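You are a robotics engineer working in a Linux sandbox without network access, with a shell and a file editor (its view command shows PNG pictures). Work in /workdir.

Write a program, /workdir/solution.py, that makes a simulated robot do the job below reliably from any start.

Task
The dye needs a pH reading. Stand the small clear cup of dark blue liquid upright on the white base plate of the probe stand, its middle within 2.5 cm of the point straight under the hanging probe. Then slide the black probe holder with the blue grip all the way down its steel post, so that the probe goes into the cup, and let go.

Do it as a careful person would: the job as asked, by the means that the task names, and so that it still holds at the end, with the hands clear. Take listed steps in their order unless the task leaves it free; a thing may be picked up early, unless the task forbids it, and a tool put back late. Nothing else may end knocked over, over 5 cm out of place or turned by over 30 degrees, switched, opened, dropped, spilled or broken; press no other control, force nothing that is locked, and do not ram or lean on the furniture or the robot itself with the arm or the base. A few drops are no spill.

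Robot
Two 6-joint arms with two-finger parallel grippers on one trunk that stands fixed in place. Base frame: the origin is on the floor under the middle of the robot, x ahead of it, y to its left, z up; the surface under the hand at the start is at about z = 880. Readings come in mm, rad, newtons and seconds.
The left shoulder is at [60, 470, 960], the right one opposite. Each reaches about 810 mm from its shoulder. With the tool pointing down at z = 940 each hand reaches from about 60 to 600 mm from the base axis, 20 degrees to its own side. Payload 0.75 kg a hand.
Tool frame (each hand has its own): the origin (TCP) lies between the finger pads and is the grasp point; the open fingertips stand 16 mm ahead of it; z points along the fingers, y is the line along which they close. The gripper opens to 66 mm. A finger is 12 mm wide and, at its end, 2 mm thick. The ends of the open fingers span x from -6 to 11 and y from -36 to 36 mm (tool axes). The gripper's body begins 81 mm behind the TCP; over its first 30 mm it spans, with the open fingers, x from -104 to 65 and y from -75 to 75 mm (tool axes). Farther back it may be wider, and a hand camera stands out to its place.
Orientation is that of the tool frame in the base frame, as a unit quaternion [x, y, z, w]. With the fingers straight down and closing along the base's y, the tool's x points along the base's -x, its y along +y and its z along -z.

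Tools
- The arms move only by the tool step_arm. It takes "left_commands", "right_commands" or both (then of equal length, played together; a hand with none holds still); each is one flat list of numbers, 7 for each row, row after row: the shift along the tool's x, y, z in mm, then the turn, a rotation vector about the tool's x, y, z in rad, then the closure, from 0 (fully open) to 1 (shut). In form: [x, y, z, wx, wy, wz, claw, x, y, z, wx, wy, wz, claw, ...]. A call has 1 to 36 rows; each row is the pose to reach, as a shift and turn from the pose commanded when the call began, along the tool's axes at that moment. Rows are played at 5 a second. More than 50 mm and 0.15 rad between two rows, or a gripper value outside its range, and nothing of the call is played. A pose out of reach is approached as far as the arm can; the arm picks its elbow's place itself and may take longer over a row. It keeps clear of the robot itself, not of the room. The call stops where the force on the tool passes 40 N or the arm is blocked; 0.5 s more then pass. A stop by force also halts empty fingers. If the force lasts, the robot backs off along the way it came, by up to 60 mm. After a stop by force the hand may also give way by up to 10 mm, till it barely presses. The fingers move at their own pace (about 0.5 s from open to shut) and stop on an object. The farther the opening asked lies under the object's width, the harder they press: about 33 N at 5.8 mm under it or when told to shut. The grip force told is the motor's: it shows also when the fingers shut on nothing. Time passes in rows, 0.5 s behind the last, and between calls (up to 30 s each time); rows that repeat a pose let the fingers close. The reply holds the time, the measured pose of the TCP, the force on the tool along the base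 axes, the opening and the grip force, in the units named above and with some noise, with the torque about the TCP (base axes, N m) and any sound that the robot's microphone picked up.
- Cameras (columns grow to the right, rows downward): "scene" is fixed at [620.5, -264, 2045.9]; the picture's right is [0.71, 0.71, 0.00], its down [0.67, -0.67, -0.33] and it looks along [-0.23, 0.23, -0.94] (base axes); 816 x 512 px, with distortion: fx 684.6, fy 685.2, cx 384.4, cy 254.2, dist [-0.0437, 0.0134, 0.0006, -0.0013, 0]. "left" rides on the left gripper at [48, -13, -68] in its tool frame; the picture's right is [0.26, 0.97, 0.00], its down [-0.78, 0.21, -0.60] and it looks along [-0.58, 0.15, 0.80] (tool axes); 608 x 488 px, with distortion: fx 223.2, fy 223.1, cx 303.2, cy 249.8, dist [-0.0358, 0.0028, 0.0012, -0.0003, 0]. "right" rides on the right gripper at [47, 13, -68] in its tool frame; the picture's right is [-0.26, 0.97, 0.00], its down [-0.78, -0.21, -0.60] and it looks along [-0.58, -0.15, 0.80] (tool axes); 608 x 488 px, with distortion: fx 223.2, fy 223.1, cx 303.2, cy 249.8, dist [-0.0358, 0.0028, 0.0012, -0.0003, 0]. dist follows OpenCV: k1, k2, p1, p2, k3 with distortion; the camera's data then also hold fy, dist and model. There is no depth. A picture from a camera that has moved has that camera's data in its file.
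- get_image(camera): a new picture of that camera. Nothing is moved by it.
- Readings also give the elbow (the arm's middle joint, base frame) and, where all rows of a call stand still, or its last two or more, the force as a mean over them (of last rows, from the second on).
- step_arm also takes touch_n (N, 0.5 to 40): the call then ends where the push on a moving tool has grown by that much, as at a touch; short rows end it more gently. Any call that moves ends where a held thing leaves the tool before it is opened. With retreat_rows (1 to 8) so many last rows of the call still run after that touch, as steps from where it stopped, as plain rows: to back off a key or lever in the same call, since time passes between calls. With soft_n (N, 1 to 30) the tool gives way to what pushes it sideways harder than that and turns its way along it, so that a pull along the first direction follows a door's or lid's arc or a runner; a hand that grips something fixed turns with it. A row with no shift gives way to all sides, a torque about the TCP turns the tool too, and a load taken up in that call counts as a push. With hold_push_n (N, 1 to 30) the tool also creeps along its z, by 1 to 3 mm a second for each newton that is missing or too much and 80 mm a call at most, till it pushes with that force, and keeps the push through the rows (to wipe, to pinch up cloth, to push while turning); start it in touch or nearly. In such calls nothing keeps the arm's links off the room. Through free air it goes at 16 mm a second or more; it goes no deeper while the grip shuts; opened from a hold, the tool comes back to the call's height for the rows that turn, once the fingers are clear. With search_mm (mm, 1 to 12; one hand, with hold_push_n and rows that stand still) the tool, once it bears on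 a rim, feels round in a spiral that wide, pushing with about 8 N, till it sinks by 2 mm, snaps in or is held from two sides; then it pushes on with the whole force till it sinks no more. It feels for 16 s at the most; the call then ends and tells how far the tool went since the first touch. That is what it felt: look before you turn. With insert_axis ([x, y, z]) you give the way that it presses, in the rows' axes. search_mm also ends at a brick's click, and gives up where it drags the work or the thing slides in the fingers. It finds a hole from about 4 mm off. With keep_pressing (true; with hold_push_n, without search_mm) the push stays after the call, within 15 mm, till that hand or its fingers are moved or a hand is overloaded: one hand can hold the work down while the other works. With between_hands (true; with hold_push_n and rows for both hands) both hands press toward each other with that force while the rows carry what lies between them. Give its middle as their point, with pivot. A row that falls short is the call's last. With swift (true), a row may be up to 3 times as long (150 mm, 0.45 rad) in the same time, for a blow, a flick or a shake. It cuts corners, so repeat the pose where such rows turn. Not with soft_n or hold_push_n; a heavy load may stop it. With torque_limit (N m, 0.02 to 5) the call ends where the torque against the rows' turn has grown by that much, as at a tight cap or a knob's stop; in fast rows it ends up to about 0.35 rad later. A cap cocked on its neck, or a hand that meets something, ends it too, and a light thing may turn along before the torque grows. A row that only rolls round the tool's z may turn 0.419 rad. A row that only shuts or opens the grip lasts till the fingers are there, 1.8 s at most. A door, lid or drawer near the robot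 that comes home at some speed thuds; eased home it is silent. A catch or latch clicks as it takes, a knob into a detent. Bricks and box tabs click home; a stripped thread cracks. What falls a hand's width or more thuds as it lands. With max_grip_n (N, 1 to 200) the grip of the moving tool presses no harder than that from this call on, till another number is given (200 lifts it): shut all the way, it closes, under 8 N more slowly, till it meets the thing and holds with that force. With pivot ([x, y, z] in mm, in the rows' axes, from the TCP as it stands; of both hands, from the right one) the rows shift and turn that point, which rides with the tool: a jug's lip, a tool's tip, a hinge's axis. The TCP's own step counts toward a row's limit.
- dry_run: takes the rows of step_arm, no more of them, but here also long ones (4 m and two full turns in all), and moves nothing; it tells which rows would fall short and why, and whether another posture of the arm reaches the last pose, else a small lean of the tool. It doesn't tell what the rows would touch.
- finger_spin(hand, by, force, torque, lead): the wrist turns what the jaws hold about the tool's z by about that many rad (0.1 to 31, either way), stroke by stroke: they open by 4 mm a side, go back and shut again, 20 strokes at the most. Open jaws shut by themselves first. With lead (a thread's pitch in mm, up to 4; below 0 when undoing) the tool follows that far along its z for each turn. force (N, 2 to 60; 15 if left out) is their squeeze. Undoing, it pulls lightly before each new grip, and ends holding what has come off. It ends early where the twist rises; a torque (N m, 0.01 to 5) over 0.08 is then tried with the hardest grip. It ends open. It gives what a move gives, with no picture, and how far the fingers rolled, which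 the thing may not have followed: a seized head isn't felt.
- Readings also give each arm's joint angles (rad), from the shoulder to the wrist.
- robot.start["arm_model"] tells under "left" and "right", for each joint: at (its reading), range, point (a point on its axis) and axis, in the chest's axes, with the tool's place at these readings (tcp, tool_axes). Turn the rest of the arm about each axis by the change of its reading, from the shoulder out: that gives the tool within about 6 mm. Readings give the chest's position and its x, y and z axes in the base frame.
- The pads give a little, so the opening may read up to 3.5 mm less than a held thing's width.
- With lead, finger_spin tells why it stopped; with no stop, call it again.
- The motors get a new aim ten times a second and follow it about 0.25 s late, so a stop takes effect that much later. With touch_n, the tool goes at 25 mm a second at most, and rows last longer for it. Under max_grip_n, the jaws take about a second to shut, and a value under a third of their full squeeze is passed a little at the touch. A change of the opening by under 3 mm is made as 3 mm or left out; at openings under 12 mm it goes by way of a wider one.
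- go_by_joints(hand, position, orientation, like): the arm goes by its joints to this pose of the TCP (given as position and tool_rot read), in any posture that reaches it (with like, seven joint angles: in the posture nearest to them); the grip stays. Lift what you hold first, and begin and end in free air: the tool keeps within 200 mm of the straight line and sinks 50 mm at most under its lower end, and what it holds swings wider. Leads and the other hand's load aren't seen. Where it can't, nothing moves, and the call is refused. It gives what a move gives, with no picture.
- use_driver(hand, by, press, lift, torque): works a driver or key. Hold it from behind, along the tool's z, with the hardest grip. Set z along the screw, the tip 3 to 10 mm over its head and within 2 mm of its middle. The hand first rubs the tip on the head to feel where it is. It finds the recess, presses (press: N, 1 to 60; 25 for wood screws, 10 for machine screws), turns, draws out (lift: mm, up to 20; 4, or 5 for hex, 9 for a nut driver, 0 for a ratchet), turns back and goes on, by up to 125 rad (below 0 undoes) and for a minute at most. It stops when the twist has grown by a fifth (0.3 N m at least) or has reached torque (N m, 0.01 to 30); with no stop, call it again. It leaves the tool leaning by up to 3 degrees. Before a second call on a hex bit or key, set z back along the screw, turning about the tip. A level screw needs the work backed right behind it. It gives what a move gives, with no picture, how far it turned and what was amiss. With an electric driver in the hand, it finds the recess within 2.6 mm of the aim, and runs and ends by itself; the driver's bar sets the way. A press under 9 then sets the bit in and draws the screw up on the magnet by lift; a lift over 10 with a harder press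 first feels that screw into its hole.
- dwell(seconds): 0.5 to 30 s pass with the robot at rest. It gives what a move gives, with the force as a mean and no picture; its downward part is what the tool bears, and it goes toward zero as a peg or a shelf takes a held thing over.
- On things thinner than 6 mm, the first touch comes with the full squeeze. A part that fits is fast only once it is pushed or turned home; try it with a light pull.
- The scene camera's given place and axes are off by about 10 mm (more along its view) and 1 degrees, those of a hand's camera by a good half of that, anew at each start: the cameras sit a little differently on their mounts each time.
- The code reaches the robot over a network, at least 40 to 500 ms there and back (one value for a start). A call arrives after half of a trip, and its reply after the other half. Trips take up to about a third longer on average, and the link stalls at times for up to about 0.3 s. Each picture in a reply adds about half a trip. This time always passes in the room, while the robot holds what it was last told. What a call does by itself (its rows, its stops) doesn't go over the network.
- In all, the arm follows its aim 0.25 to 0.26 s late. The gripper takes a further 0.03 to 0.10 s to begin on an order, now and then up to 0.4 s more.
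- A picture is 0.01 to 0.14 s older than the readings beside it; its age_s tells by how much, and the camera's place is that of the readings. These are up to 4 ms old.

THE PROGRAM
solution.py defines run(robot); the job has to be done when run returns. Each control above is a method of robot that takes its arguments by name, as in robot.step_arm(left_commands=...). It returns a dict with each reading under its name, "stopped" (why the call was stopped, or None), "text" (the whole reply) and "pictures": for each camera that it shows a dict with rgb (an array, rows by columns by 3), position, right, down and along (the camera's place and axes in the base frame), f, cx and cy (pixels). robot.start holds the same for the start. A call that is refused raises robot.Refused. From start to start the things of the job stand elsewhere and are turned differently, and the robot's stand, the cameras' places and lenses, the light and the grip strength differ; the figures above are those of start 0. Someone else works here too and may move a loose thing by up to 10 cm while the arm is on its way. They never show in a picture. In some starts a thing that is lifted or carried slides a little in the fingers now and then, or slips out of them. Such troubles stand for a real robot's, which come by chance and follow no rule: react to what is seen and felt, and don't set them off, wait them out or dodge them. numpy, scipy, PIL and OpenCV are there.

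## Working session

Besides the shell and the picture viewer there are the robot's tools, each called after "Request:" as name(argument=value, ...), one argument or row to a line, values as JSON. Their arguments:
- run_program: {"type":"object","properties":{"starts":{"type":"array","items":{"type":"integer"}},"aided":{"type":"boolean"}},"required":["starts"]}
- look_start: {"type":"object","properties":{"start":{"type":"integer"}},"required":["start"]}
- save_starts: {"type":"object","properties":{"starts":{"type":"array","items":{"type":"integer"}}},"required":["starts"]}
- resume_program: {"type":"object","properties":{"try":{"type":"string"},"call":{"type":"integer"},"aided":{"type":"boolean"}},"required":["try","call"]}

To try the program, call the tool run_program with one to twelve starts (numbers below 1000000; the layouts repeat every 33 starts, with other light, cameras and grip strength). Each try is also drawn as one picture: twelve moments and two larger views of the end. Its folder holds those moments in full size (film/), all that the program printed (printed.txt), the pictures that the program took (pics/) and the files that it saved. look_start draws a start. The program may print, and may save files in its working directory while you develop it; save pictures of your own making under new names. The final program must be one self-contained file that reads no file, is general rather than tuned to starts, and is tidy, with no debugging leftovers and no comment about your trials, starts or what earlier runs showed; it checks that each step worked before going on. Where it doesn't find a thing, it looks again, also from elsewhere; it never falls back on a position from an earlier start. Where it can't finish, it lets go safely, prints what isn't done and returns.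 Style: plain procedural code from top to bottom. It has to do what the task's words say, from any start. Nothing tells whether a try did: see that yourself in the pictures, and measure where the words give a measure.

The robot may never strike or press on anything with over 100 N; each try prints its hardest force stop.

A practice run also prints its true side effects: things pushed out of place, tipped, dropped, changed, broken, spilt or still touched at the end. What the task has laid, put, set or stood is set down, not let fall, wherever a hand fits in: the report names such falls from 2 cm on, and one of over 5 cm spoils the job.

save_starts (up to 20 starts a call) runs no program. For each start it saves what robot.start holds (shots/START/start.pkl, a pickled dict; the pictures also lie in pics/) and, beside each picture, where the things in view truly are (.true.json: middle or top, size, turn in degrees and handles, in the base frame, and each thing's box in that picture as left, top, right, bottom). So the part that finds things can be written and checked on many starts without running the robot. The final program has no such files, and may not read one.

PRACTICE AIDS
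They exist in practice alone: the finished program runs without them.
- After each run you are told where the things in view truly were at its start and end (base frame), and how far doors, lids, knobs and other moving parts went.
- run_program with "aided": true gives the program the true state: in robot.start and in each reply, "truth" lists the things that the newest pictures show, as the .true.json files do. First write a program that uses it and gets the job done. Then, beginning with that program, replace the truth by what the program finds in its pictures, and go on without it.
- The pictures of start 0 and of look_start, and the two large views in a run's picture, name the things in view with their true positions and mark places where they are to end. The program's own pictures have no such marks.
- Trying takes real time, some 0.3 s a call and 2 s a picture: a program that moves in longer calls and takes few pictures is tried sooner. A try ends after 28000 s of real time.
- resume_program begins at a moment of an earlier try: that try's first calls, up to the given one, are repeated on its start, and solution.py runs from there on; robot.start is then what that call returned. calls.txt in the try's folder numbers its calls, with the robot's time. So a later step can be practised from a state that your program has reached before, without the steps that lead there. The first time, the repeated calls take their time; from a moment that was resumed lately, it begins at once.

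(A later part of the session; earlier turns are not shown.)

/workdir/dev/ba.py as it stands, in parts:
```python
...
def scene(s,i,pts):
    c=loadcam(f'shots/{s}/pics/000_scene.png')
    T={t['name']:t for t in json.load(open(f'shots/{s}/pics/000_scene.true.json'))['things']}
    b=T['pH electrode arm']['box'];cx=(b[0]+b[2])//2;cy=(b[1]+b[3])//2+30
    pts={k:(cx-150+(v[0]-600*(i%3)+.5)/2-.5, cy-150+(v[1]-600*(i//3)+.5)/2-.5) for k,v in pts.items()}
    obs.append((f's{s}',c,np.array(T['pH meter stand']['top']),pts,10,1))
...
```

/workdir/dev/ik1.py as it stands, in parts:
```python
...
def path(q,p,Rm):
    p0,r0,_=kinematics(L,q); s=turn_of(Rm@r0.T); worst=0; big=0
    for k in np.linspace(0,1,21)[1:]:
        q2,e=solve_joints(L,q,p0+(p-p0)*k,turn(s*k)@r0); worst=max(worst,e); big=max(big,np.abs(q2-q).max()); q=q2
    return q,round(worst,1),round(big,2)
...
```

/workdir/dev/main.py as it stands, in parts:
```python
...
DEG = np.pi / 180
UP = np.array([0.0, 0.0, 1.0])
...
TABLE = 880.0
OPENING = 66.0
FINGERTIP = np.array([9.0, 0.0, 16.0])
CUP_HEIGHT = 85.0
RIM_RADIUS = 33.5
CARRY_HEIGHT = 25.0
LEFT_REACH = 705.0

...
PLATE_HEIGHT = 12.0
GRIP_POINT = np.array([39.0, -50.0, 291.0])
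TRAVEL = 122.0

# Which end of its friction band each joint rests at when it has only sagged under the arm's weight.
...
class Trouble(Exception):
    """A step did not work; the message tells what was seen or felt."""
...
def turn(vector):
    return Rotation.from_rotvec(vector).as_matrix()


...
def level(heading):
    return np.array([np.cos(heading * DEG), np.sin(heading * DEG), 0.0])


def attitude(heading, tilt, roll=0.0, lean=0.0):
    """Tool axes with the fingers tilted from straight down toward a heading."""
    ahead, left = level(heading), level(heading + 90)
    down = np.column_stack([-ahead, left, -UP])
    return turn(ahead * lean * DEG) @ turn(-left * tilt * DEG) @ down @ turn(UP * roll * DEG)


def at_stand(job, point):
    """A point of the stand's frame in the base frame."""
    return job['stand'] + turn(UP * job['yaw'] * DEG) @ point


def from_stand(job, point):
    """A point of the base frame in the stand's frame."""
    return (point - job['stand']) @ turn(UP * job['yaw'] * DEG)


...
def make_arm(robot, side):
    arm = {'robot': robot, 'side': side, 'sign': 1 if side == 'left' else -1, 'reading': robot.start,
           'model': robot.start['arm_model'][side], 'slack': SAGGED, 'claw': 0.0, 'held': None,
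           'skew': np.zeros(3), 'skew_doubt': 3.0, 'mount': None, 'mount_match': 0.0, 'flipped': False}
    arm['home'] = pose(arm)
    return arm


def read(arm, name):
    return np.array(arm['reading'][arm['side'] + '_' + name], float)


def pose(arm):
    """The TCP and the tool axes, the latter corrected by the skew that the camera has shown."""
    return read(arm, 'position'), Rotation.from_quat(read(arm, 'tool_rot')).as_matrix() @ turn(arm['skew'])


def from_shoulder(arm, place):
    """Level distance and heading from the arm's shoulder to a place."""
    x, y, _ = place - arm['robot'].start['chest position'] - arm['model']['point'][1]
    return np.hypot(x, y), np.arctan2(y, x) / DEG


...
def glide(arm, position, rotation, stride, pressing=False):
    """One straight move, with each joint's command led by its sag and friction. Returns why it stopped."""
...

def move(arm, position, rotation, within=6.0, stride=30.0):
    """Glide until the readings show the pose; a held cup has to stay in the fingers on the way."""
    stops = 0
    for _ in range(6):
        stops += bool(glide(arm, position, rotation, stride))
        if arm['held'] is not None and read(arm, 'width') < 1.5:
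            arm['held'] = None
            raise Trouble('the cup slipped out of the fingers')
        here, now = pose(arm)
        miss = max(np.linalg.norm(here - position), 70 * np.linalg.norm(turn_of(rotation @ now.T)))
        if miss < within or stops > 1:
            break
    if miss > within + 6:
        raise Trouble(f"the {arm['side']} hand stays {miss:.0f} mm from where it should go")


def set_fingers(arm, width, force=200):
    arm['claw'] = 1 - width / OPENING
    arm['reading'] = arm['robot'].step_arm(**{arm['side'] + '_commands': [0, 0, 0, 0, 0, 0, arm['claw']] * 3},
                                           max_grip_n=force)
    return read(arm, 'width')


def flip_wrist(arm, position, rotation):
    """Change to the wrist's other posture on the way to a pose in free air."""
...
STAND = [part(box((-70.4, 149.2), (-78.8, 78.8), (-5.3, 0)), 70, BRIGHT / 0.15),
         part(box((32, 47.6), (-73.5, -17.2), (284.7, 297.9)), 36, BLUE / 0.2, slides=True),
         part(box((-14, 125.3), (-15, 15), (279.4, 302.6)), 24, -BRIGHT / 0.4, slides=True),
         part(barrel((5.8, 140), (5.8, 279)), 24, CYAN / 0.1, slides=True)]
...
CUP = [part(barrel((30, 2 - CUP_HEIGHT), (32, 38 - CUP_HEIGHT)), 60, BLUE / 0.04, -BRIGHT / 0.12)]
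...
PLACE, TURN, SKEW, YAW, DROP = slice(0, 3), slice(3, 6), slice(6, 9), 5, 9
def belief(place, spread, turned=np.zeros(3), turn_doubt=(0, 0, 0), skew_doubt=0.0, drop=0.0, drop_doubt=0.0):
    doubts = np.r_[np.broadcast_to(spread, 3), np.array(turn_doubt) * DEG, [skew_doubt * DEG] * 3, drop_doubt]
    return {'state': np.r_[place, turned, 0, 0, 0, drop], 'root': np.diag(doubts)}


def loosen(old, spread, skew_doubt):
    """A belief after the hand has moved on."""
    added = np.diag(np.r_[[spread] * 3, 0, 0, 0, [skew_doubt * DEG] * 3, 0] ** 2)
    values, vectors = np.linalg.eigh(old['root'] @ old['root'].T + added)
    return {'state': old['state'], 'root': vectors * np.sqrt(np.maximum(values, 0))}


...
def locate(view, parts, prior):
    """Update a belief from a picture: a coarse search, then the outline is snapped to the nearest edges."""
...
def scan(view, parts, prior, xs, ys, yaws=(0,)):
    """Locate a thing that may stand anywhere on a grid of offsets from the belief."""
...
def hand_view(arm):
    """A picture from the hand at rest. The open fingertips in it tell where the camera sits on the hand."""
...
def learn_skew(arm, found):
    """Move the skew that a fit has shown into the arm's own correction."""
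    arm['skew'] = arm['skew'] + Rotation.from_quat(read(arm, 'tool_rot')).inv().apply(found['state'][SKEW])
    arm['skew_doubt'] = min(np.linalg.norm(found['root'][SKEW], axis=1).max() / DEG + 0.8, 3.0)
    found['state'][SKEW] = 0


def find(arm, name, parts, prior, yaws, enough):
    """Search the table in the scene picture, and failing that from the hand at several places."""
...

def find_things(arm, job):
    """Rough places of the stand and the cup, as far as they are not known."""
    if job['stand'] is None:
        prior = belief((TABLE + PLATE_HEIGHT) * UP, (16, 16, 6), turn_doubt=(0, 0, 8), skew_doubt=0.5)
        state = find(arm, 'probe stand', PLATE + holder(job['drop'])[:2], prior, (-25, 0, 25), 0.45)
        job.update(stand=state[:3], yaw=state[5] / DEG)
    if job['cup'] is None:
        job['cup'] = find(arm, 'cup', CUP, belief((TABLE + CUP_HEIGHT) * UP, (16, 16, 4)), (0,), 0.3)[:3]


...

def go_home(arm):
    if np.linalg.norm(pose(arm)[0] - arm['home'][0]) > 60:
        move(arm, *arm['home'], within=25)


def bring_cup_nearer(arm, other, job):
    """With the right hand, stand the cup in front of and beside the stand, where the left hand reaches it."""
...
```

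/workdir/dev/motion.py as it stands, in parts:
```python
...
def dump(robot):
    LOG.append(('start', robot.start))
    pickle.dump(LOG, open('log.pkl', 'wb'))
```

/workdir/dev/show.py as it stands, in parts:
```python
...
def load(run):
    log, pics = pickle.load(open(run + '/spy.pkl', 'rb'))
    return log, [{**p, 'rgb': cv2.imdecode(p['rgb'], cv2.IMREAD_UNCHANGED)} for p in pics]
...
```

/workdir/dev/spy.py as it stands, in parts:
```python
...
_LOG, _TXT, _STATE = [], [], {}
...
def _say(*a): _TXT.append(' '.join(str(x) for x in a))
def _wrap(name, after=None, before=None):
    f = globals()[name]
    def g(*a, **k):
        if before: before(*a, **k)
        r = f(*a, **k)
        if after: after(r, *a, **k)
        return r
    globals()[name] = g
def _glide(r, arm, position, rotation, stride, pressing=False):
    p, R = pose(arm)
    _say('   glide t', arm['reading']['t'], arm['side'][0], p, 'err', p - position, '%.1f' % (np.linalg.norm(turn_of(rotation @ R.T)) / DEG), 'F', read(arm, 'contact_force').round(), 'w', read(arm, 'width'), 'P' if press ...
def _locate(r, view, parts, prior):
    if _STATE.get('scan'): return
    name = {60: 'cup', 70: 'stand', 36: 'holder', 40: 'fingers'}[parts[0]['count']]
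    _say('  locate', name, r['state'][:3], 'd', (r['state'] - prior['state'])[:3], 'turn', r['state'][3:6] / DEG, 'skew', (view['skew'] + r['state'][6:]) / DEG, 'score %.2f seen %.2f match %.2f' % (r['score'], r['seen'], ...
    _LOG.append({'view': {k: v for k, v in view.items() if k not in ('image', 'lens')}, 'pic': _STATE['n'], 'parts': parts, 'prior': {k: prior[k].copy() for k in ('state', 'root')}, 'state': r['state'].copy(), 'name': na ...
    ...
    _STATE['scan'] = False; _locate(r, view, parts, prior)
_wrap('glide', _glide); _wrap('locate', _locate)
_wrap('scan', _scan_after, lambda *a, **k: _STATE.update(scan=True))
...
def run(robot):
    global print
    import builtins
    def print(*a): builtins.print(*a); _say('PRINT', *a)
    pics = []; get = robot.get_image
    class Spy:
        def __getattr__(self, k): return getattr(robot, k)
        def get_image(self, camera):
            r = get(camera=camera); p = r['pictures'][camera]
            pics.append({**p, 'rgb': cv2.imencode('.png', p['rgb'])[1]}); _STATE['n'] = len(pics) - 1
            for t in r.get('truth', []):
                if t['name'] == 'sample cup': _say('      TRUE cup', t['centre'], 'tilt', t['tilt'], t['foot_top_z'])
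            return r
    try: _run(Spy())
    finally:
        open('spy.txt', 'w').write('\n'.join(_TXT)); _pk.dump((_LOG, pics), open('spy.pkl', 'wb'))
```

```bash
cd /workdir && ls; python3 - <<'EOF'
import json,glob,numpy as np
for s in range(33):
    f=glob.glob(f'shots/{s}/pics/*scene.true.json')[0]
    t=json.load(open(f)); t=t if isinstance(t,list) else t.get('things',t)
    if s==0: print([(x['name']) for x in t])
    d={x['name']:x for x in t}
    if s==0: print({k:v for k,v in d.items() if 'stand' in k or 'meter' in k})
    break
EOF
cat tab.py | head -30; python3 tab.py | cut -c1-200
```

```text
dev
pics
runs
shots
solution.py
start0
tab.py
['sample cup', 'pH meter stand', 'pH electrode arm', 'buffer cup', 'buffer bottle cap', 'flower food jug', 'buffer bottle', 'pH meter calibrate button', 'pH meter power switch']
{'pH meter stand': {'name': 'pH meter stand', 'top': [566.0, 220.0, 892.0], 'size': [84.0, 84.0], 'yaw': -90.0}, 'pH meter calibrate button': {'name': 'pH meter calibrate button', 'centre': [642.0, 529.0, 959.0], 'handles': [[642.0, 529.0, 964.0]], 'moves': 'slides', 'axis': [0.0, 0.0, -1.0], 'now': -0.0, 'shut_open': [0.0, 4.0], 'box': [702, 164, 718, 177]}, 'pH meter power switch': {'name': 'pH meter power switch', 'centre': [642.0, 601.0, 963.0], 'handles': [[642.0, 601.0, 970.0]], 'moves': 'turns', 'axis': [0.0, 0.0, -1.0], 'pivot': [642.0, 601.0, 950.0], 'now': 0.0, 'shut_open': [0.0, 90.0], 'box': [721, 136, 750, 156]}}
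import json,pickle,numpy as np
for s in range(33):
    d=pickle.load(open(f'shots/{s}/start.pkl','rb'))
    T={}
    for c in ('scene','left','right'):
        for t in json.load(open(f'shots/{s}/pics/000_{c}.true.json'))['things']: T[t['name']]=t
    g=lambda n,k='centre': T.get(n,{}).get(k)
    p=d['pictures']['scene']
    print(s,'cup',g('sample cup'),g('sample cup','size'),'goal',g('pH meter stand','top'),g('pH meter stand','yaw'),'arm',g('pH electrode arm'),g('pH electrode arm','handles'),g('pH electrode arm','shut_open'))
    print('    buf',g('buffer cup'),'jug',g('flower food jug'),'bot',g('buffer bottle'),'btn',g('pH meter calibrate button'),[n for n in T if n not in('sample cup','pH meter stand','pH electrode arm','buffer cup','flower food jug','buffer bottle','buffer bottle cap','pH meter calibrate button','pH meter power switch')],'cam',p['position'],p['along'],p['f'],d['left_position'])
0 cup [587.0, 71.0, 923.0] [72.0, 70.0, 85.0] goal [566.0, 220.0, 892.0] -90.0 arm [614.0, 215.0, 1174.0] [[606.0, 170.0, 1182.0]] [0.0, 122.0]
    buf [416.0, 332.0, 923.0] jug [496.0, -220.0, 950.0] bot [466.0, 760.0, 964.0] btn [642.0, 529.0, 959.0] [] cam [ 620.5 -264.  2045.9] [-0.2326  0.2322 -0.9444] 684.6 [300.3, 470.0, 1158.1]
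1 cup [408.0, 133.0, 923.0] [72.0, 70.0, 85.0] goal [566.0, 170.0, 892.0] -90.0 arm [614.0, 165.0, 1174.0] [[606.0, 120.0, 1182.0]] [0.0, 122.0]
    buf [416.0, 413.0, 923.0] jug [496.0, -270.0, 950.0] bot [466.0, 710.0, 964.0] btn [642.0, 479.0, 959.0] [] cam [ 648.7 -148.5 2025.5] [-0.3032  0.0633 -0.9508] 684.6 [300.3, 470.2, 1158.4]
2 cup [482.0, -63.0, 923.0] [72.0, 70.0, 85.0] goal [566.0, 170.0, 892.0] -90.0 arm [614.0, 165.0, 1174.0] [[606.0, 120.0, 1182.0]] [0.0, 122.0]
    buf [483.0, 370.0, 923.0] jug [496.0, -270.0, 950.0] bot [466.0, 710.0, 964.0] btn [642.0, 479.0, 959.0] [] cam [  89.8    9.2 2020.2] [ 0.4259  0.0251 -0.9044] 684.6 [300.6, 469.8, 1158.1]
3 cup [513.0, -34.0, 923.0] [72.0, 70.0, 85.0] goal [566.0, 120.0, 892.0] -90.0 arm [614.0, 115.0, 1174.0] [[606.0, 70.0, 1182.0]] [0.0, 122.0]
    buf [504.0, 320.0, 923.0] jug [496.0, -320.0, 950.0] bot [466.0, 660.0, 964.0] btn [642.0, 429.0, 959.0] [] cam [ 346.1  -18.5 2079.3] [ 0.1267  0.0777 -0.9889] 684.6 [300.1, 469.6, 1158.1]
4 cup [426.0, -195.0, 923.0] [72.0, 70.0, 85.0] goal [566.0, 120.0, 892.0] -90.0 arm [614.0, 115.0, 1174.0] [[606.0, 70.0, 1182.0]] [0.0, 122.0]
    buf [416.0, 193.0, 923.0] jug [496.0, -320.0, 950.0] bot [466.0, 660.0, 964.0] btn [642.0, 429.0, 959.0] [] cam [ 372.3 -209.9 2052.5] [ 0.0599  0.2104 -0.9758] 684.6 [300.4, 470.6, 1157.3]
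5 cup [568.0, -91.0, 923.0] [72.0, 70.0, 85.0] goal [616.0, 220.0, 892.0] -90.0 arm [664.0, 215.0, 1174.0] [[656.0, 170.0, 1182.0]] [0.0, 122.0]
    buf [510.0, 420.0, 923.0] jug [546.0, -220.0, 950.0] bot [516.0, 760.0, 964.0] btn [692.0, 529.0, 959.0] [] cam [ 429.5 -133.  2091.8] [ 0.0706  0.2161 -0.9738] 684.6 [300.6, 469.9, 1157.9]
6 cup [425.0, -5.0, 923.0] [72.0, 70.0, 85.0] goal [616.0, 220.0, 892.0] -90.0 arm [664.0, 215.0, 1174.0] [[656.0, 170.0, 1182.0]] [0.0, 122.0]
    buf [466.0, 298.0, 923.0] jug [546.0, -220.0, 950.0] bot [516.0, 760.0, 964.0] btn [692.0, 529.0, 959.0] [] cam [ 256.  -291.7 2019.5] [ 0.2079  0.4229 -0.882 ] 668.2 [300.4, 469.7, 1158.2]
7 cup [399.0, -68.0, 923.0] [72.0, 70.0, 85.0] goal [566.0, 170.0, 892.0] -90.0 arm [614.0, 165.0, 1174.0] [[606.0, 120.0, 1182.0]] [0.0, 122.0]
    buf [416.0, 216.0, 923.0] jug [496.0, -270.0, 950.0] bot [466.0, 710.0, 964.0] btn [642.0, 479.0, 959.0] [] cam [  46.3   92.8 2003.8] [ 0.4328 -0.1131 -0.8944] 632.9 [300.5, 470.2, 1157.6]
8 cup [489.0, 5.0, 923.0] [72.0, 70.0, 85.0] goal [566.0, 170.0, 892.0] -90.0 arm [614.0, 165.0, 1174.0] [[606.0, 120.0, 1182.0]] [0.0, 122.0]
    buf [416.0, 299.0, 923.0] jug [496.0, -270.0, 950.0] bot [466.0, 710.0, 964.0] btn [642.0, 479.0, 959.0] [] cam [ 281.9  142.4 2062.4] [ 0.2101 -0.1156 -0.9708] 684.6 [300.7, 469.6, 1157.9]
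9 cup [515.0, 45.0, 923.0] [72.0, 70.0, 85.0] goal [566.0, 220.0, 892.0] -90.0 arm [614.0, 215.0, 1174.0] [[606.0, 170.0, 1182.0]] [0.0, 122.0]
    buf [532.0, 420.0, 923.0] jug [496.0, -220.0, 950.0] bot [466.0, 760.0, 964.0] btn [642.0, 529.0, 959.0] [] cam [ 332.7 -250.4 2047.4] [ 0.1448  0.4021 -0.9041] 684.6 [300.4, 470.5, 1157.9]
10 cup [595.0, -72.0, 923.0] [72.0, 70.0, 85.0] goal [566.0, 120.0, 892.0] -90.0 arm [614.0, 115.0, 1174.0] [[606.0, 70.0, 1182.0]] [0.0, 122.0]
    buf [416.0, 242.0, 923.0] jug [496.0, -320.0, 950.0] bot [466.0, 660.0, 964.0] btn [642.0, 429.0, 959.0] [] cam [ 222.8  109.9 2056.9] [ 0.2916 -0.1133 -0.9498] 684.6 [300.3, 470.4, 1158.3]
11 cup [533.0, -70.0, 923.0] [72.0, 70.0, 85.0] goal [566.0, 220.0, 892.0] -90.0 arm [614.0, 215.0, 1174.0] [[606.0, 170.0, 1182.0]] [0.0, 122.0]
    buf [508.0, 420.0, 923.0] jug [496.0, -220.0, 950.0] bot [466.0, 760.0, 964.0] btn [642.0, 529.0, 959.0] [] cam [ 549.3 -142.7 2073.7] [-0.088   0.2136 -0.9729] 684.6 [300.3, 470.5, 1158.0]
12 cup [516.0, -3.0, 923.0] [72.0, 70.0, 85.0] goal [566.0, 220.0, 892.0] -90.0 arm [614.0, 215.0, 1174.0] [[606.0, 170.0, 1182.0]] [0.0, 122.0]
    buf [462.0, 420.0, 923.0] jug [496.0, -220.0, 950.0] bot [466.0, 760.0, 964.0] btn [642.0, 529.0, 959.0] [] cam [ 642.3 -301.2 2013.1] [-0.2637  0.2788 -0.9234] 684.6 [300.3, 470.1, 1158.0]
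13 cup [458.0, -30.0, 923.0] [72.0, 70.0, 85.0] goal [566.0, 120.0, 892.0] -90.0 arm [614.0, 115.0, 1174.0] [[606.0, 70.0, 1182.0]] [0.0, 122.0]
    buf [333.0, 320.0, 923.0] jug [496.0, -320.0, 950.0] bot [466.0, 660.0, 964.0] btn [642.0, 429.0, 959.0] [] cam [ 317.6 -231.6 2045.7] [ 0.1414  0.3095 -0.9403] 684.6 [300.7, 470.2, 1158.0]
14 cup [444.0, -82.0, 923.0] [72.0, 70.0, 85.0] goal [566.0, 220.0, 892.0] -90.0 arm [614.0, 215.0, 1174.0] [[606.0, 170.0, 1182.0]] [0.0, 122.0]
    buf [416.0, 354.0, 923.0] jug [496.0, -220.0, 950.0] bot [466.0, 760.0, 964.0] btn [642.0, 529.0, 959.0] [] cam [ 257.   153.6 2051.4] [ 0.1991 -0.1285 -0.9715] 684.6 [300.5, 470.2, 1157.9]
15 cup [399.0, 73.0, 923.0] [72.0, 70.0, 85.0] goal [616.0, 220.0, 892.0] -90.0 arm [664.0, 215.0, 1174.0] [[656.0, 170.0, 1182.0]] [0.0, 122.0]
    buf [413.0, 420.0, 923.0] jug [546.0, -220.0, 950.0] bot [516.0, 760.0, 964.0] btn [692.0, 529.0, 959.0] [] cam [ 708.1 -128.4 2021.6] [-0.3307  0.0777 -0.9405] 684.6 [300.7, 470.5, 1157.8]
16 cup [398.0, -62.0, 923.0] [72.0, 70.0, 85.0] goal [566.0, 120.0, 892.0] -90.0 arm [614.0, 115.0, 1174.0] [[606.0, 70.0, 1182.0]] [0.0, 122.0]
    buf [416.0, 275.0, 923.0] jug [496.0, -320.0, 950.0] bot [466.0, 660.0, 964.0] btn [642.0, 429.0, 959.0] [] cam [ 439.  -188.4 2051.9] [-0.0275  0.2215 -0.9748] 684.6 [299.8, 470.4, 1158.4]
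17 cup [383.0, 40.0, 923.0] [72.0, 70.0, 85.0] goal [566.0, 170.0, 892.0] -90.0 arm [614.0, 165.0, 1174.0] [[606.0, 120.0, 1182.0]] [0.0, 122.0]
    buf [340.0, 370.0, 923.0] jug [496.0, -270.0, 950.0] bot [466.0, 710.0, 964.0] btn [642.0, 479.0, 959.0] [] cam [ 428.7 -172.7 2056.1] [-0.0239  0.2798 -0.9598] 684.6 [300.4, 470.2, 1157.9]
18 cup [436.0, 131.0, 923.0] [72.0, 70.0, 85.0] goal [566.0, 170.0, 892.0] -90.0 arm [614.0, 165.0, 1174.0] [[606.0, 120.0, 1182.0]] [0.0, 122.0]
    buf [355.0, 370.0, 923.0] jug [496.0, -270.0, 950.0] bot [466.0, 710.0, 964.0] btn [642.0, 479.0, 959.0] [] cam [ 161.   124.1 2037.4] [ 0.3295 -0.0131 -0.9441] 670.0 [300.3, 470.0, 1158.5]
19 cup [420.0, 50.0, 923.0] [72.0, 70.0, 85.0] goal [566.0, 220.0, 892.0] -90.0 arm [614.0, 215.0, 1174.0] [[606.0, 170.0, 1182.0]] [0.0, 122.0]
    buf [416.0, 355.0, 923.0] jug [496.0, -220.0, 950.0] bot [466.0, 760.0, 964.0] btn [642.0, 529.0, 959.0] [] cam [ 282.3 -286.4 2020.2] [ 0.1512  0.4477 -0.8813] 684.6 [300.6, 470.8, 1157.8]
20 cup [336.0, -116.0, 923.0] [72.0, 70.0, 85.0] goal [566.0, 170.0, 892.0] -90.0 arm [614.0, 165.0, 1174.0] [[606.0, 120.0, 1182.0]] [0.0, 122.0]
    buf [335.0, 370.0, 923.0] jug [496.0, -270.0, 950.0] bot [466.0, 710.0, 964.0] btn [642.0, 479.0, 959.0] [] cam [  65.8    6.2 2023.1] [ 0.3741 -0.0058 -0.9274] 553.0 [300.3, 470.1, 1158.4]
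21 cup [447.0, -11.0, 923.0] [72.0, 70.0, 85.0] goal [566.0, 220.0, 892.0] -90.0 arm [614.0, 215.0, 1174.0] [[606.0, 170.0, 1182.0]] [0.0, 122.0]
    buf [416.0, 450.0, 923.0] jug [496.0, -220.0, 950.0] bot [466.0, 760.0, 964.0] btn [642.0, 529.0, 959.0] [] cam [ 674.7 -239.6 2002.7] [-0.3395  0.2285 -0.9125] 684.6 [300.4, 470.2, 1157.7]
22 cup [531.0, -19.0, 923.0] [72.0, 70.0, 85.0] goal [616.0, 170.0, 892.0] -90.0 arm [664.0, 165.0, 1174.0] [[656.0, 120.0, 1182.0]] [0.0, 122.0]
    buf [466.0, 298.0, 923.0] jug [546.0, -270.0, 950.0] bot [516.0, 710.0, 964.0] btn [692.0, 479.0, 959.0] [] cam [ 399.  -179.2 2077. ] [ 0.1136  0.271  -0.9559] 684.6 [300.6, 470.4, 1157.7]
23 cup [591.0, -204.0, 923.0] [72.0, 70.0, 85.0] goal [566.0, 120.0, 892.0] -90.0 arm [614.0, 115.0, 1174.0] [[606.0, 70.0, 1182.0]] [0.0, 122.0]
    buf [416.0, 220.0, 923.0] jug [496.0, -320.0, 950.0] bot [466.0, 660.0, 964.0] btn [642.0, 429.0, 959.0] [] cam [ 424.7 -194.7 2074.6] [ 0.0476  0.1926 -0.9801] 684.6 [300.5, 470.0, 1157.7]
24 cup [522.0, -82.0, 923.0] [72.0, 70.0, 85.0] goal [566.0, 170.0, 892.0] -90.0 arm [614.0, 165.0, 1174.0] [[606.0, 120.0, 1182.0]] [0.0, 122.0]
    buf [497.0, 370.0, 923.0] jug [496.0, -270.0, 950.0] bot [466.0, 710.0, 964.0] btn [642.0, 479.0, 959.0] [] cam [ 722.6 -249.5 2012. ] [-0.3923  0.1939 -0.8992] 684.6 [300.3, 469.6, 1158.1]
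25 cup [442.0, 62.0, 923.0] [72.0, 70.0, 85.0] goal [566.0, 120.0, 892.0] -90.0 arm [614.0, 115.0, 1174.0] [[606.0, 70.0, 1182.0]] [0.0, 122.0]
    buf [351.0, 320.0, 923.0] jug [496.0, -320.0, 950.0] bot [466.0, 660.0, 964.0] btn [642.0, 429.0, 959.0] [] cam [ 103.8  -50.  2030.7] [ 0.3831  0.1283 -0.9148] 678.3 [300.5, 469.8, 1158.5]
26 cup [581.0, -147.0, 923.0] [72.0, 70.0, 85.0] goal [566.0, 170.0, 892.0] -90.0 arm [614.0, 165.0, 1174.0] [[606.0, 120.0, 1182.0]] [0.0, 122.0]
    buf [484.0, 370.0, 923.0] jug [496.0, -270.0, 950.0] bot [466.0, 710.0, 964.0] btn [642.0, 479.0, 959.0] [] cam [ 413.8 -115.8 2083.3] [ 0.0566  0.1526 -0.9867] 684.6 [300.3, 470.2, 1157.7]
27 cup [475.0, -167.0, 923.0] [72.0, 70.0, 85.0] goal [566.0, 120.0, 892.0] -90.0 arm [614.0, 115.0, 1174.0] [[606.0, 70.0, 1182.0]] [0.0, 122.0]
    buf [416.0, 229.0, 923.0] jug [496.0, -320.0, 950.0] bot [466.0, 660.0, 964.0] btn [642.0, 429.0, 959.0] [] cam [ 398.  -135.2 2073.3] [ 0.0591  0.1292 -0.9899] 684.6 [300.4, 470.4, 1157.7]
28 cup [376.0, -196.0, 923.0] [72.0, 70.0, 85.0] goal [566.0, 170.0, 892.0] -90.0 arm [614.0, 165.0, 1174.0] [[606.0, 120.0, 1182.0]] [0.0, 122.0]
    buf [416.0, 198.0, 923.0] jug [496.0, -270.0, 950.0] bot [466.0, 710.0, 964.0] btn [642.0, 479.0, 959.0] [] cam [ 191.9   73.1 2052.1] [ 0.2609 -0.1306 -0.9565] 684.6 [300.4, 470.5, 1158.4]
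29 cup [454.0, -40.0, 923.0] [72.0, 70.0, 85.0] goal [566.0, 170.0, 892.0] -90.0 arm [614.0, 165.0, 1174.0] [[606.0, 120.0, 1182.0]] [0.0, 122.0]
    buf [416.0, 208.0, 923.0] jug [496.0, -270.0, 950.0] bot [466.0, 710.0, 964.0] btn [642.0, 479.0, 959.0] [] cam [  80.7  -43.9 2017.5] [ 0.4233  0.0609 -0.9039] 613.9 [300.1, 469.7, 1158.5]
30 cup [406.0, -34.0, 923.0] [72.0, 70.0, 85.0] goal [566.0, 170.0, 892.0] -90.0 arm [614.0, 165.0, 1174.0] [[606.0, 120.0, 1182.0]] [0.0, 122.0]
    buf [334.0, 370.0, 923.0] jug [496.0, -270.0, 950.0] bot [466.0, 710.0, 964.0] btn [642.0, 479.0, 959.0] [] cam [ 319.9  -12.  2071.9] [ 0.1058  0.079  -0.9912] 628.4 [300.3, 470.0, 1158.0]
31 cup [379.0, -105.0, 923.0] [72.0, 70.0, 85.0] goal [566.0, 220.0, 892.0] -90.0 arm [614.0, 215.0, 1174.0] [[606.0, 170.0, 1182.0]] [0.0, 122.0]
    buf [416.0, 248.0, 923.0] jug [496.0, -220.0, 950.0] bot [466.0, 760.0, 964.0] btn [642.0, 529.0, 959.0] [] cam [ 436.6  -65.5 2066.5] [-0.0304  0.1127 -0.9932] 684.6 [300.4, 470.1, 1157.6]
32 cup [485.0, -41.0, 923.0] [72.0, 70.0, 85.0] goal [616.0, 170.0, 892.0] -90.0 arm [664.0, 165.0, 1174.0] [[656.0, 120.0, 1182.0]] [0.0, 122.0]
    buf [466.0, 225.0, 923.0] jug [546.0, -270.0, 950.0] bot [516.0, 710.0, 964.0] btn [692.0, 479.0, 959.0] [] cam [ 373.3 -203.7 2065.8] [ 0.1182  0.2904 -0.9496] 684.6 [300.3, 469.7, 1158.3]
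```

```bash
cd /workdir && python3 - <<'EOF'
s = open('dev/main.py').read()
i = s.index('def find_things(arm, job):')
s = s[:i] + '''def find_things(left, right, job):
    """Rough places of the stand and the cup, as far as they are not known."""
    if job['stand'] is None or job['cup'] is None:
        go_home(left)
        go_home(right)
    if job['stand'] is None:
        prior = belief((TABLE + PLATE_HEIGHT) * UP, (16, 16, 6), turn_doubt=(0, 0, 8), skew_doubt=0.5)
        state = find(left, 'probe stand', STAND[:3], prior, (-25, 0, 25), 0.45)
        job.update(stand=state[PLACE], yaw=state[YAW] / DEG)
    if job['cup'] is None:
        job['cup'] = find(left, 'cup', CUP, belief((TABLE + CUP_HEIGHT) * UP, (16, 16, 4)), (0,), 0.3)[PLACE]


def see_stand(arm, job, spread, drop_doubt=2.0):
    """Place the stand relative to the hand as it is now, and measure how far its holder is down."""
    view = hand_view(arm)
    for widening in (1, 2, 3):
        found = locate(view, STAND, belief(job['stand'], np.multiply(spread, widening), UP * job['yaw'] * DEG,
                                           skew_doubt=arm['skew_doubt'], drop=job['drop'],
                                           drop_doubt=drop_doubt * widening ** 2))
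        if found['match'] > 0.7:
            break
    if found['match'] < 0.6:
        raise Trouble('the stand is not where the hand looks for it')
    job.update(stand=found['state'][PLACE], drop=max(found['state'][DROP], 0))
    learn_skew(arm, found)
    view['skew'] = Rotation.from_quat(read(arm, 'tool_rot')).apply(arm['skew'])
    return view


def cup_offset(job, view):
    """How far from the point under the probe the cup stands on the plate; infinite if it is not seen near it."""
    found = locate(view, CUP, belief(at_stand(job, CUP_HEIGHT * UP), (14, 14, 1.5)))
    if found['match'] < 0.25:
        return np.inf
    job['cup'] = found['state'][PLACE]
    return np.linalg.norm(from_stand(job, job['cup'])[:2])


def inspect_plate(arm, job):
    """Look at the stand from in front of it. Returns the cup's offset from the point under the probe."""
    move(arm, at_stand(job, [-135, -25, 165]), attitude(job['yaw'] - 12, 48), within=10)
    return cup_offset(job, see_stand(arm, job, (15, 15, 9)))


# ---------------------------------------------------------------- handling the cup

def pinch_pose(arm, rim, heading, tilt):
    """The pose with the cup's wall between the fingertips, on the side that faces the other arm."""
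    rotation = attitude(heading, tilt, lean=2 * arm['sign'])
    depth = np.interp(tilt, [20, 35, 48, 57], [23, 20, 16, 13])
    tip = rim - depth * UP + 8 * level(heading) - arm['sign'] * RIM_RADIUS * level(heading + 90)
    return tip - rotation @ FINGERTIP, rotation


def approach_cup(arm, job, heading, tilt):
    """Close in on the cup look by look, until the fingertips hang just over its wall."""
    found = None
    for back, aside in ((200, 33), (130, 33), (70, 20), (0, 0)):
        position, rotation = pinch_pose(arm, job['cup'], heading, tilt)
        if back:
            position = position - back * rotation[:, 2] + aside * arm['sign'] * level(heading + 90)
            move(arm, position, rotation, within=3 + back / 25)
        else:
            set_fingers(arm, 32)
            move(arm, position + 36 * UP, rotation, within=4, stride=15)
        view = hand_view(arm)
        if found is None:
            around = range(-135, 140, 45)
            found = scan(view, CUP, belief(job['cup'], (18, 18, 9), skew_doubt=arm['skew_doubt']), around, around)
            if found['score'] < 0.45:
                job['cup'] = None
                raise Trouble('the cup is not where it was seen')
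            if np.linalg.norm(found['state'][:2] - job['cup'][:2]) > 50:
                job['cup'] = found['state'][PLACE]
                raise Trouble('the cup stands somewhere else now')
        else:
            found = locate(view, CUP, loosen(found, 1.2, 0.25))
            if found['match'] < (0.45 if back else 0.25):
                raise Trouble('the cup is no longer in front of the hand')
        job['cup'] = found['state'][PLACE]
        learn_skew(arm, found)


def over_plate(job, place):
    x, y, _ = from_stand(job, place)
    return -70 < x < 150 and abs(y) < 80


def take_cup(arm, job, heading, tilt):
    """Pinch the rim and lift the cup a little."""
    approach_cup(arm, job, heading, tilt)
    position, rotation = pinch_pose(arm, job['cup'], heading, tilt)
    move(arm, position + 24 * UP, rotation, within=3, stride=5)
    for height in (12, 4, 0):
        stopped = glide(arm, position + height * UP, rotation, stride=4)
        if stopped or pose(arm)[0][2] > position[2] + height + 6:
            raise Trouble('the fingers met something on their way over the rim')
    if not WALL[0] < set_fingers(arm, 0) < WALL[1]:
        raise Trouble('the fingers did not shut on the wall of the cup')
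    here, now = pose(arm)
    table = job['cup'][2] - CUP_HEIGHT - PLATE_HEIGHT * over_plate(job, job['cup'])
    arm['held'] = {'rim': now.T @ (job['cup'] - here), 'axis': now.T @ UP, 'rotation': rotation, 'heading': heading,
                   'table': table}
    carry(arm, job, np.r_[job['cup'][:2], table + CARRY_HEIGHT], heading)
    check_grip(arm)


def see_held_cup(arm):
    """Measure how the cup hangs in the fingers. Returns its tilt and how deep the fingertips reach under its rim."""
    view = hand_view(arm)
    feel_cup(arm)
    held, (here, now) = arm['held'], pose(arm)
    for doubt in (4, 10):
        tilted = np.cross(UP, now @ held['axis'])
        found = locate(view, CUP, belief(here + now @ held['rim'], doubt, tilted, turn_doubt=(doubt, doubt, 0)))
        if found['match'] > 0.55:
            break
    if found['match'] < 0.35:
        raise Trouble('the cup does not hang in the fingers as it should')
    held.update(rim=now.T @ (found['state'][PLACE] - here), axis=now.T @ turn(found['state'][TURN]) @ UP)
    return np.linalg.norm(found['state'][TURN]) / DEG, (held['rim'] - FINGERTIP) @ held['axis']


def check_grip(arm):
    tilt, depth = see_held_cup(arm)
    if tilt > 12 or depth < 6:
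        raise Trouble('the cup has slid in the fingers')


def held_pose(arm, foot, heading):
    """The pose of the hand that brings the lowest point of the held cup to a height and its middle over a place."""
    held = arm['held']
    rotation = turn(UP * (heading - held['heading']) * DEG) @ held['rotation']
    axis = rotation @ held['axis']
    lowest = rotation @ held['rim'] - CUP_HEIGHT * axis - 32 * np.hypot(axis[0], axis[1]) * UP
    return foot - lowest, rotation


def carry(arm, job, foot, heading):
    """Move the held cup, keeping track of where it is even if it slips out on the way."""
    rim = arm['held']['rim']
    try:
        move(arm, *held_pose(arm, foot, heading), within=4.5, stride=14)
    finally:
        here, now = pose(arm)
        job['cup'] = np.r_[(here + now @ rim)[:2], job['cup'][2]]


def set_down(arm, job, foot, heading):
    """Lower the cup until the ground stops the hand, let go and back away."""
    position, rotation = held_pose(arm, foot, heading)
    for height in (10, 4, *range(-1, -20, -3)):
        glide(arm, position + height * UP, rotation, stride=5 if height > 0 else 2, pressing=height < 0)
        if read(arm, 'width') < WALL[0] or height < -1 and pose(arm)[0][2] > position[2] + height + 3.5:
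            break
    job['cup'] = foot + CUP_HEIGHT * UP
    arm['held'] = None
    back_off(arm)


def back_off(arm):
    """Let go, rise clear of the rim and draw back from the work."""
    here, now = pose(arm)
    if arm['flipped']:
        set_fingers(arm, 50)
        move(arm, here - 130 * now[:, 2], now, within=12, stride=15)
    elif here[2] < TABLE + 190:
        if read(arm, 'width') < 25:
            set_fingers(arm, 28)
        move(arm, here + 26 * UP, now, within=7, stride=6)
        move(arm, here + 28 * UP - 110 * now[:, 2], now, within=12, stride=20)
    if read(arm, 'width') < OPENING - 1.5:
        set_fingers(arm, OPENING)


def bring_cup_nearer(arm, other, job):
    """With the right hand, stand the cup in front of and beside the stand, where the left hand reaches it."""
    go_home(other)
    spot = at_stand(job, [-150, -150, -PLATE_HEIGHT])
    while from_shoulder(other, spot)[0] < LEFT_REACH - 65:
        spot[1] -= 5
    distance, heading = from_shoulder(arm, job['cup'])
    tilt = np.interp(max(distance, from_shoulder(arm, spot)[0]), [590, 670, 705, 750], [20, 38, 48, 57])
    take_cup(arm, job, heading, tilt)
    spot[2] = arm['held']['table']
    heading = from_shoulder(arm, spot)[1]
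    carry(arm, job, spot + CARRY_HEIGHT * UP, heading)
    see_held_cup(arm)
    set_down(arm, job, spot, heading)


def bring_cup_under_probe(arm, job):
    """With the left hand, carry the cup low to the plate's corner, in over the plate, and set it down."""
    heading, above = job['yaw'] - 12, (CARRY_HEIGHT - PLATE_HEIGHT) * UP
    if over_plate(job, job['cup']):
        take_cup(arm, job, heading, 50)
    else:
        distance, bearing = from_shoulder(arm, job['cup'])
        take_cup(arm, job, bearing + 12, np.interp(distance, [LEFT_REACH, 750], [48, 57]))
        carry(arm, job, np.r_[at_stand(job, [-125, -88, 0])[:2], arm['held']['table'] + CARRY_HEIGHT], heading)
        check_grip(arm)
        carry(arm, job, at_stand(job, above + [-105, -74, 0]), heading)
    carry(arm, job, at_stand(job, above + CUP_GOAL), heading)
    see_held_cup(arm)
    set_down(arm, job, at_stand(job, CUP_GOAL), heading)


def place_cup(left, right, job):
    find_things(left, right, job)
    if from_shoulder(left, job['cup'])[0] > max(LEFT_REACH, from_shoulder(right, job['cup'])[0]):
        bring_cup_nearer(right, left, job)
    go_home(right)
    if inspect_plate(left, job) > 17:
        bring_cup_under_probe(left, job)
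        if inspect_plate(left, job) > 17:
            raise Trouble('the cup does not stand under the probe')


# ---------------------------------------------------------------- sliding the holder

def lower_probe(arm, job):
    """Take the blue grip between level fingers, slide it down until it stops, and let go."""
    rotation = attitude(job['yaw'], 90, roll=-90)
    if not arm['flipped']:
        move(arm, at_stand(job, FLIP_POINT), attitude(job['yaw'] - 20, 60), within=15)
        flip_wrist(arm, at_stand(job, GRIP_POINT - [160, 0, 0]), rotation)
    view = see_stand(arm, job, (10, 14, 6))
    if job['drop'] < PROBE_CLEARANCE and cup_offset(job, view) > 23:
        raise Trouble('the cup no longer stands under the probe')
    move(arm, at_stand(job, GRIP_POINT - [70, 0, job['drop']]), rotation, within=6, stride=20)
    see_stand(arm, job, 3)
    move(arm, at_stand(job, GRIP_POINT - job['drop'] * UP), rotation, within=5, stride=15)
    if not 10 < set_fingers(arm, 0, force=14) < 20:
        raise Trouble('the fingers did not shut on the blue grip')
    top, rest = pose(arm)[0], TRAVEL - job['drop']
    for depth in np.r_[np.arange(15, rest - 15, 35), rest + np.arange(-8, 30, 6)]:
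        stopped = glide(arm, top - depth * UP, rotation, stride=5, pressing=depth > rest - 10)
        slid = top[2] - pose(arm)[0][2]
        if stopped or slid < depth - (13 if depth > rest else 25):
            break
    job['drop'] += slid
    glide(arm, *pose(arm), stride=5)
    back_off(arm)
    see_stand(arm, job, 4, drop_doubt=15)
    if job['drop'] < TRAVEL - 8:
        raise Trouble(f"the holder is only {job['drop']:.0f} mm down")


# ---------------------------------------------------------------- the job

def recover(arm, job):
    """After trouble: set down what is held, get clear of the work and bring the wrist back to its usual posture."""
    if arm['held'] is not None:
        ground = arm['held']['table'] + PLATE_HEIGHT * over_plate(job, job['cup'])
        ahead = pose(arm)[1][:, 2]
        set_down(arm, job, np.r_[job['cup'][:2], ground], np.arctan2(ahead[1], ahead[0]) / DEG)
    else:
        back_off(arm)
    if arm['flipped']:
        move(arm, at_stand(job, GRIP_POINT - [160, 0, 0]), pose(arm)[1], within=15)
        flip_wrist(arm, at_stand(job, FLIP_POINT), attitude(job['yaw'] - 20, 60))


def run(robot):
    left, right = make_arm(robot, 'left'), make_arm(robot, 'right')
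    job = {'stand': None, 'yaw': 0.0, 'cup': None, 'drop': 0.0}
    for _ in range(10):
        try:
            if job['drop'] < PROBE_CLEARANCE:
                undone = 'the cup is not under the probe and the holder is not down'
                place_cup(left, right, job)
            undone = 'the holder is not all the way down'
            lower_probe(left, job)
            glide(left, at_stand(job, GRIP_POINT - [200, 0, 40]), pose(left)[1], stride=30)
            print('Done: the cup stands under the probe and the holder is all the way down.')
            return
        except (Trouble, robot.Refused) as trouble:
            print(f'Trouble: {trouble}.')
        for arm in (left, right):
            try:
                recover(arm, job)
            except (Trouble, robot.Refused) as trouble:
                print(f'Trouble while getting clear: {trouble}.')
    print(f'Not done: {undone}.')
'''
def rep(a, b, n=1):
    global s
    assert s.count(a) == n, (a, s.count(a))
    s = s.replace(a, b)
rep('''RIM_RADIUS = 33.5
''', '''RIM_RADIUS = 33.5
WALL = (1.5, 12.0)  # the openings that fingers shut on the cup's wall can show
''')
rep('''GRIP_POINT = np.array([39.0, -50.0, 291.0])
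TRAVEL = 122.0
''', '''CUP_GOAL = np.array([-4.0, -2.0, 0.0])
GRIP_POINT = np.array([39.0, -50.0, 291.0])
FLIP_POINT = np.array([-190.0, 20.0, 270.0])
TRAVEL = 122.0
PROBE_CLEARANCE = 25.0  # up to this drop of the holder, a carried cup still passes under the probe
''')
rep('''def move(arm, position, rotation, within=6.0, stride=30.0):
    """Glide until the readings show the pose; a held cup has to stay in the fingers on the way."""
''', '''def feel_cup(arm):
    if arm['held'] is not None and read(arm, 'width') < WALL[0]:
        arm['held'] = None
        raise Trouble('the cup slipped out of the fingers')


def move(arm, position, rotation, within=6.0, stride=30.0):
    """Glide until the readings show the pose; a held cup has to stay in the fingers on the way."""
''')
rep('''        if arm['held'] is not None and read(arm, 'width') < 1.5:
            arm['held'] = None
            raise Trouble('the cup slipped out of the fingers')
''', '''        feel_cup(arm)
''')
rep('''def set_fingers(arm''', '''def go_home(arm):
    if np.linalg.norm(pose(arm)[0] - arm['home'][0]) > 60:
        move(arm, *arm['home'], within=25)


def set_fingers(arm''')
open('dev/main.py', 'w').write(s)

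t = open('dev/spy.py').read()
t = t.replace("(view['skew'] + r['state'][6:]) / DEG,", "(view['skew'] + r['state'][6:9]) / DEG, 'drop %.1f' % r['state'][9] if name == 'stand' else '',")
t = t.replace('''_wrap('glide', _glide);''', '''_JOINTS = []
def _glide0(arm, position, rotation, stride, pressing=False):
    _STATE['g'] = dict(side=arm['side'], first=read(arm, 'joint angles'), slack0=np.array(arm['slack']), here=pose(arm), target=(position, rotation), stride=stride, pressing=pressing, held=arm['held'] is not None, flipped=arm['flipped'])
def _glide1(r, arm, *a, **k):
    _JOINTS.append({**_STATE['g'], 'reached': read(arm, 'joint angles'), 'slack1': np.array(arm['slack']), 'end': pose(arm), 'stopped': r}); _glide(r, arm, *a, **k)
_wrap('see_held_cup', lambda r, arm: _say('  held tilt %.1f depth %.1f' % r))
_wrap('glide', _glide1, _glide0);''')
t = t.replace("_pk.dump((_LOG, pics), open('spy.pkl', 'wb'))", "_pk.dump((_LOG, pics), open('spy.pkl', 'wb')); _pk.dump((_JOINTS, robot.start['arm_model']), open('joints.pkl', 'wb'))")
open('dev/spy.py', 'w').write(t)
EOF
python3 -m pyflakes dev/main.py 2>/dev/null; python3 -c "
import sys; sys.path.insert(0,'dev'); import main"; cat dev/main.py dev/spy.py > solution.py
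```

```text
(no output)
```

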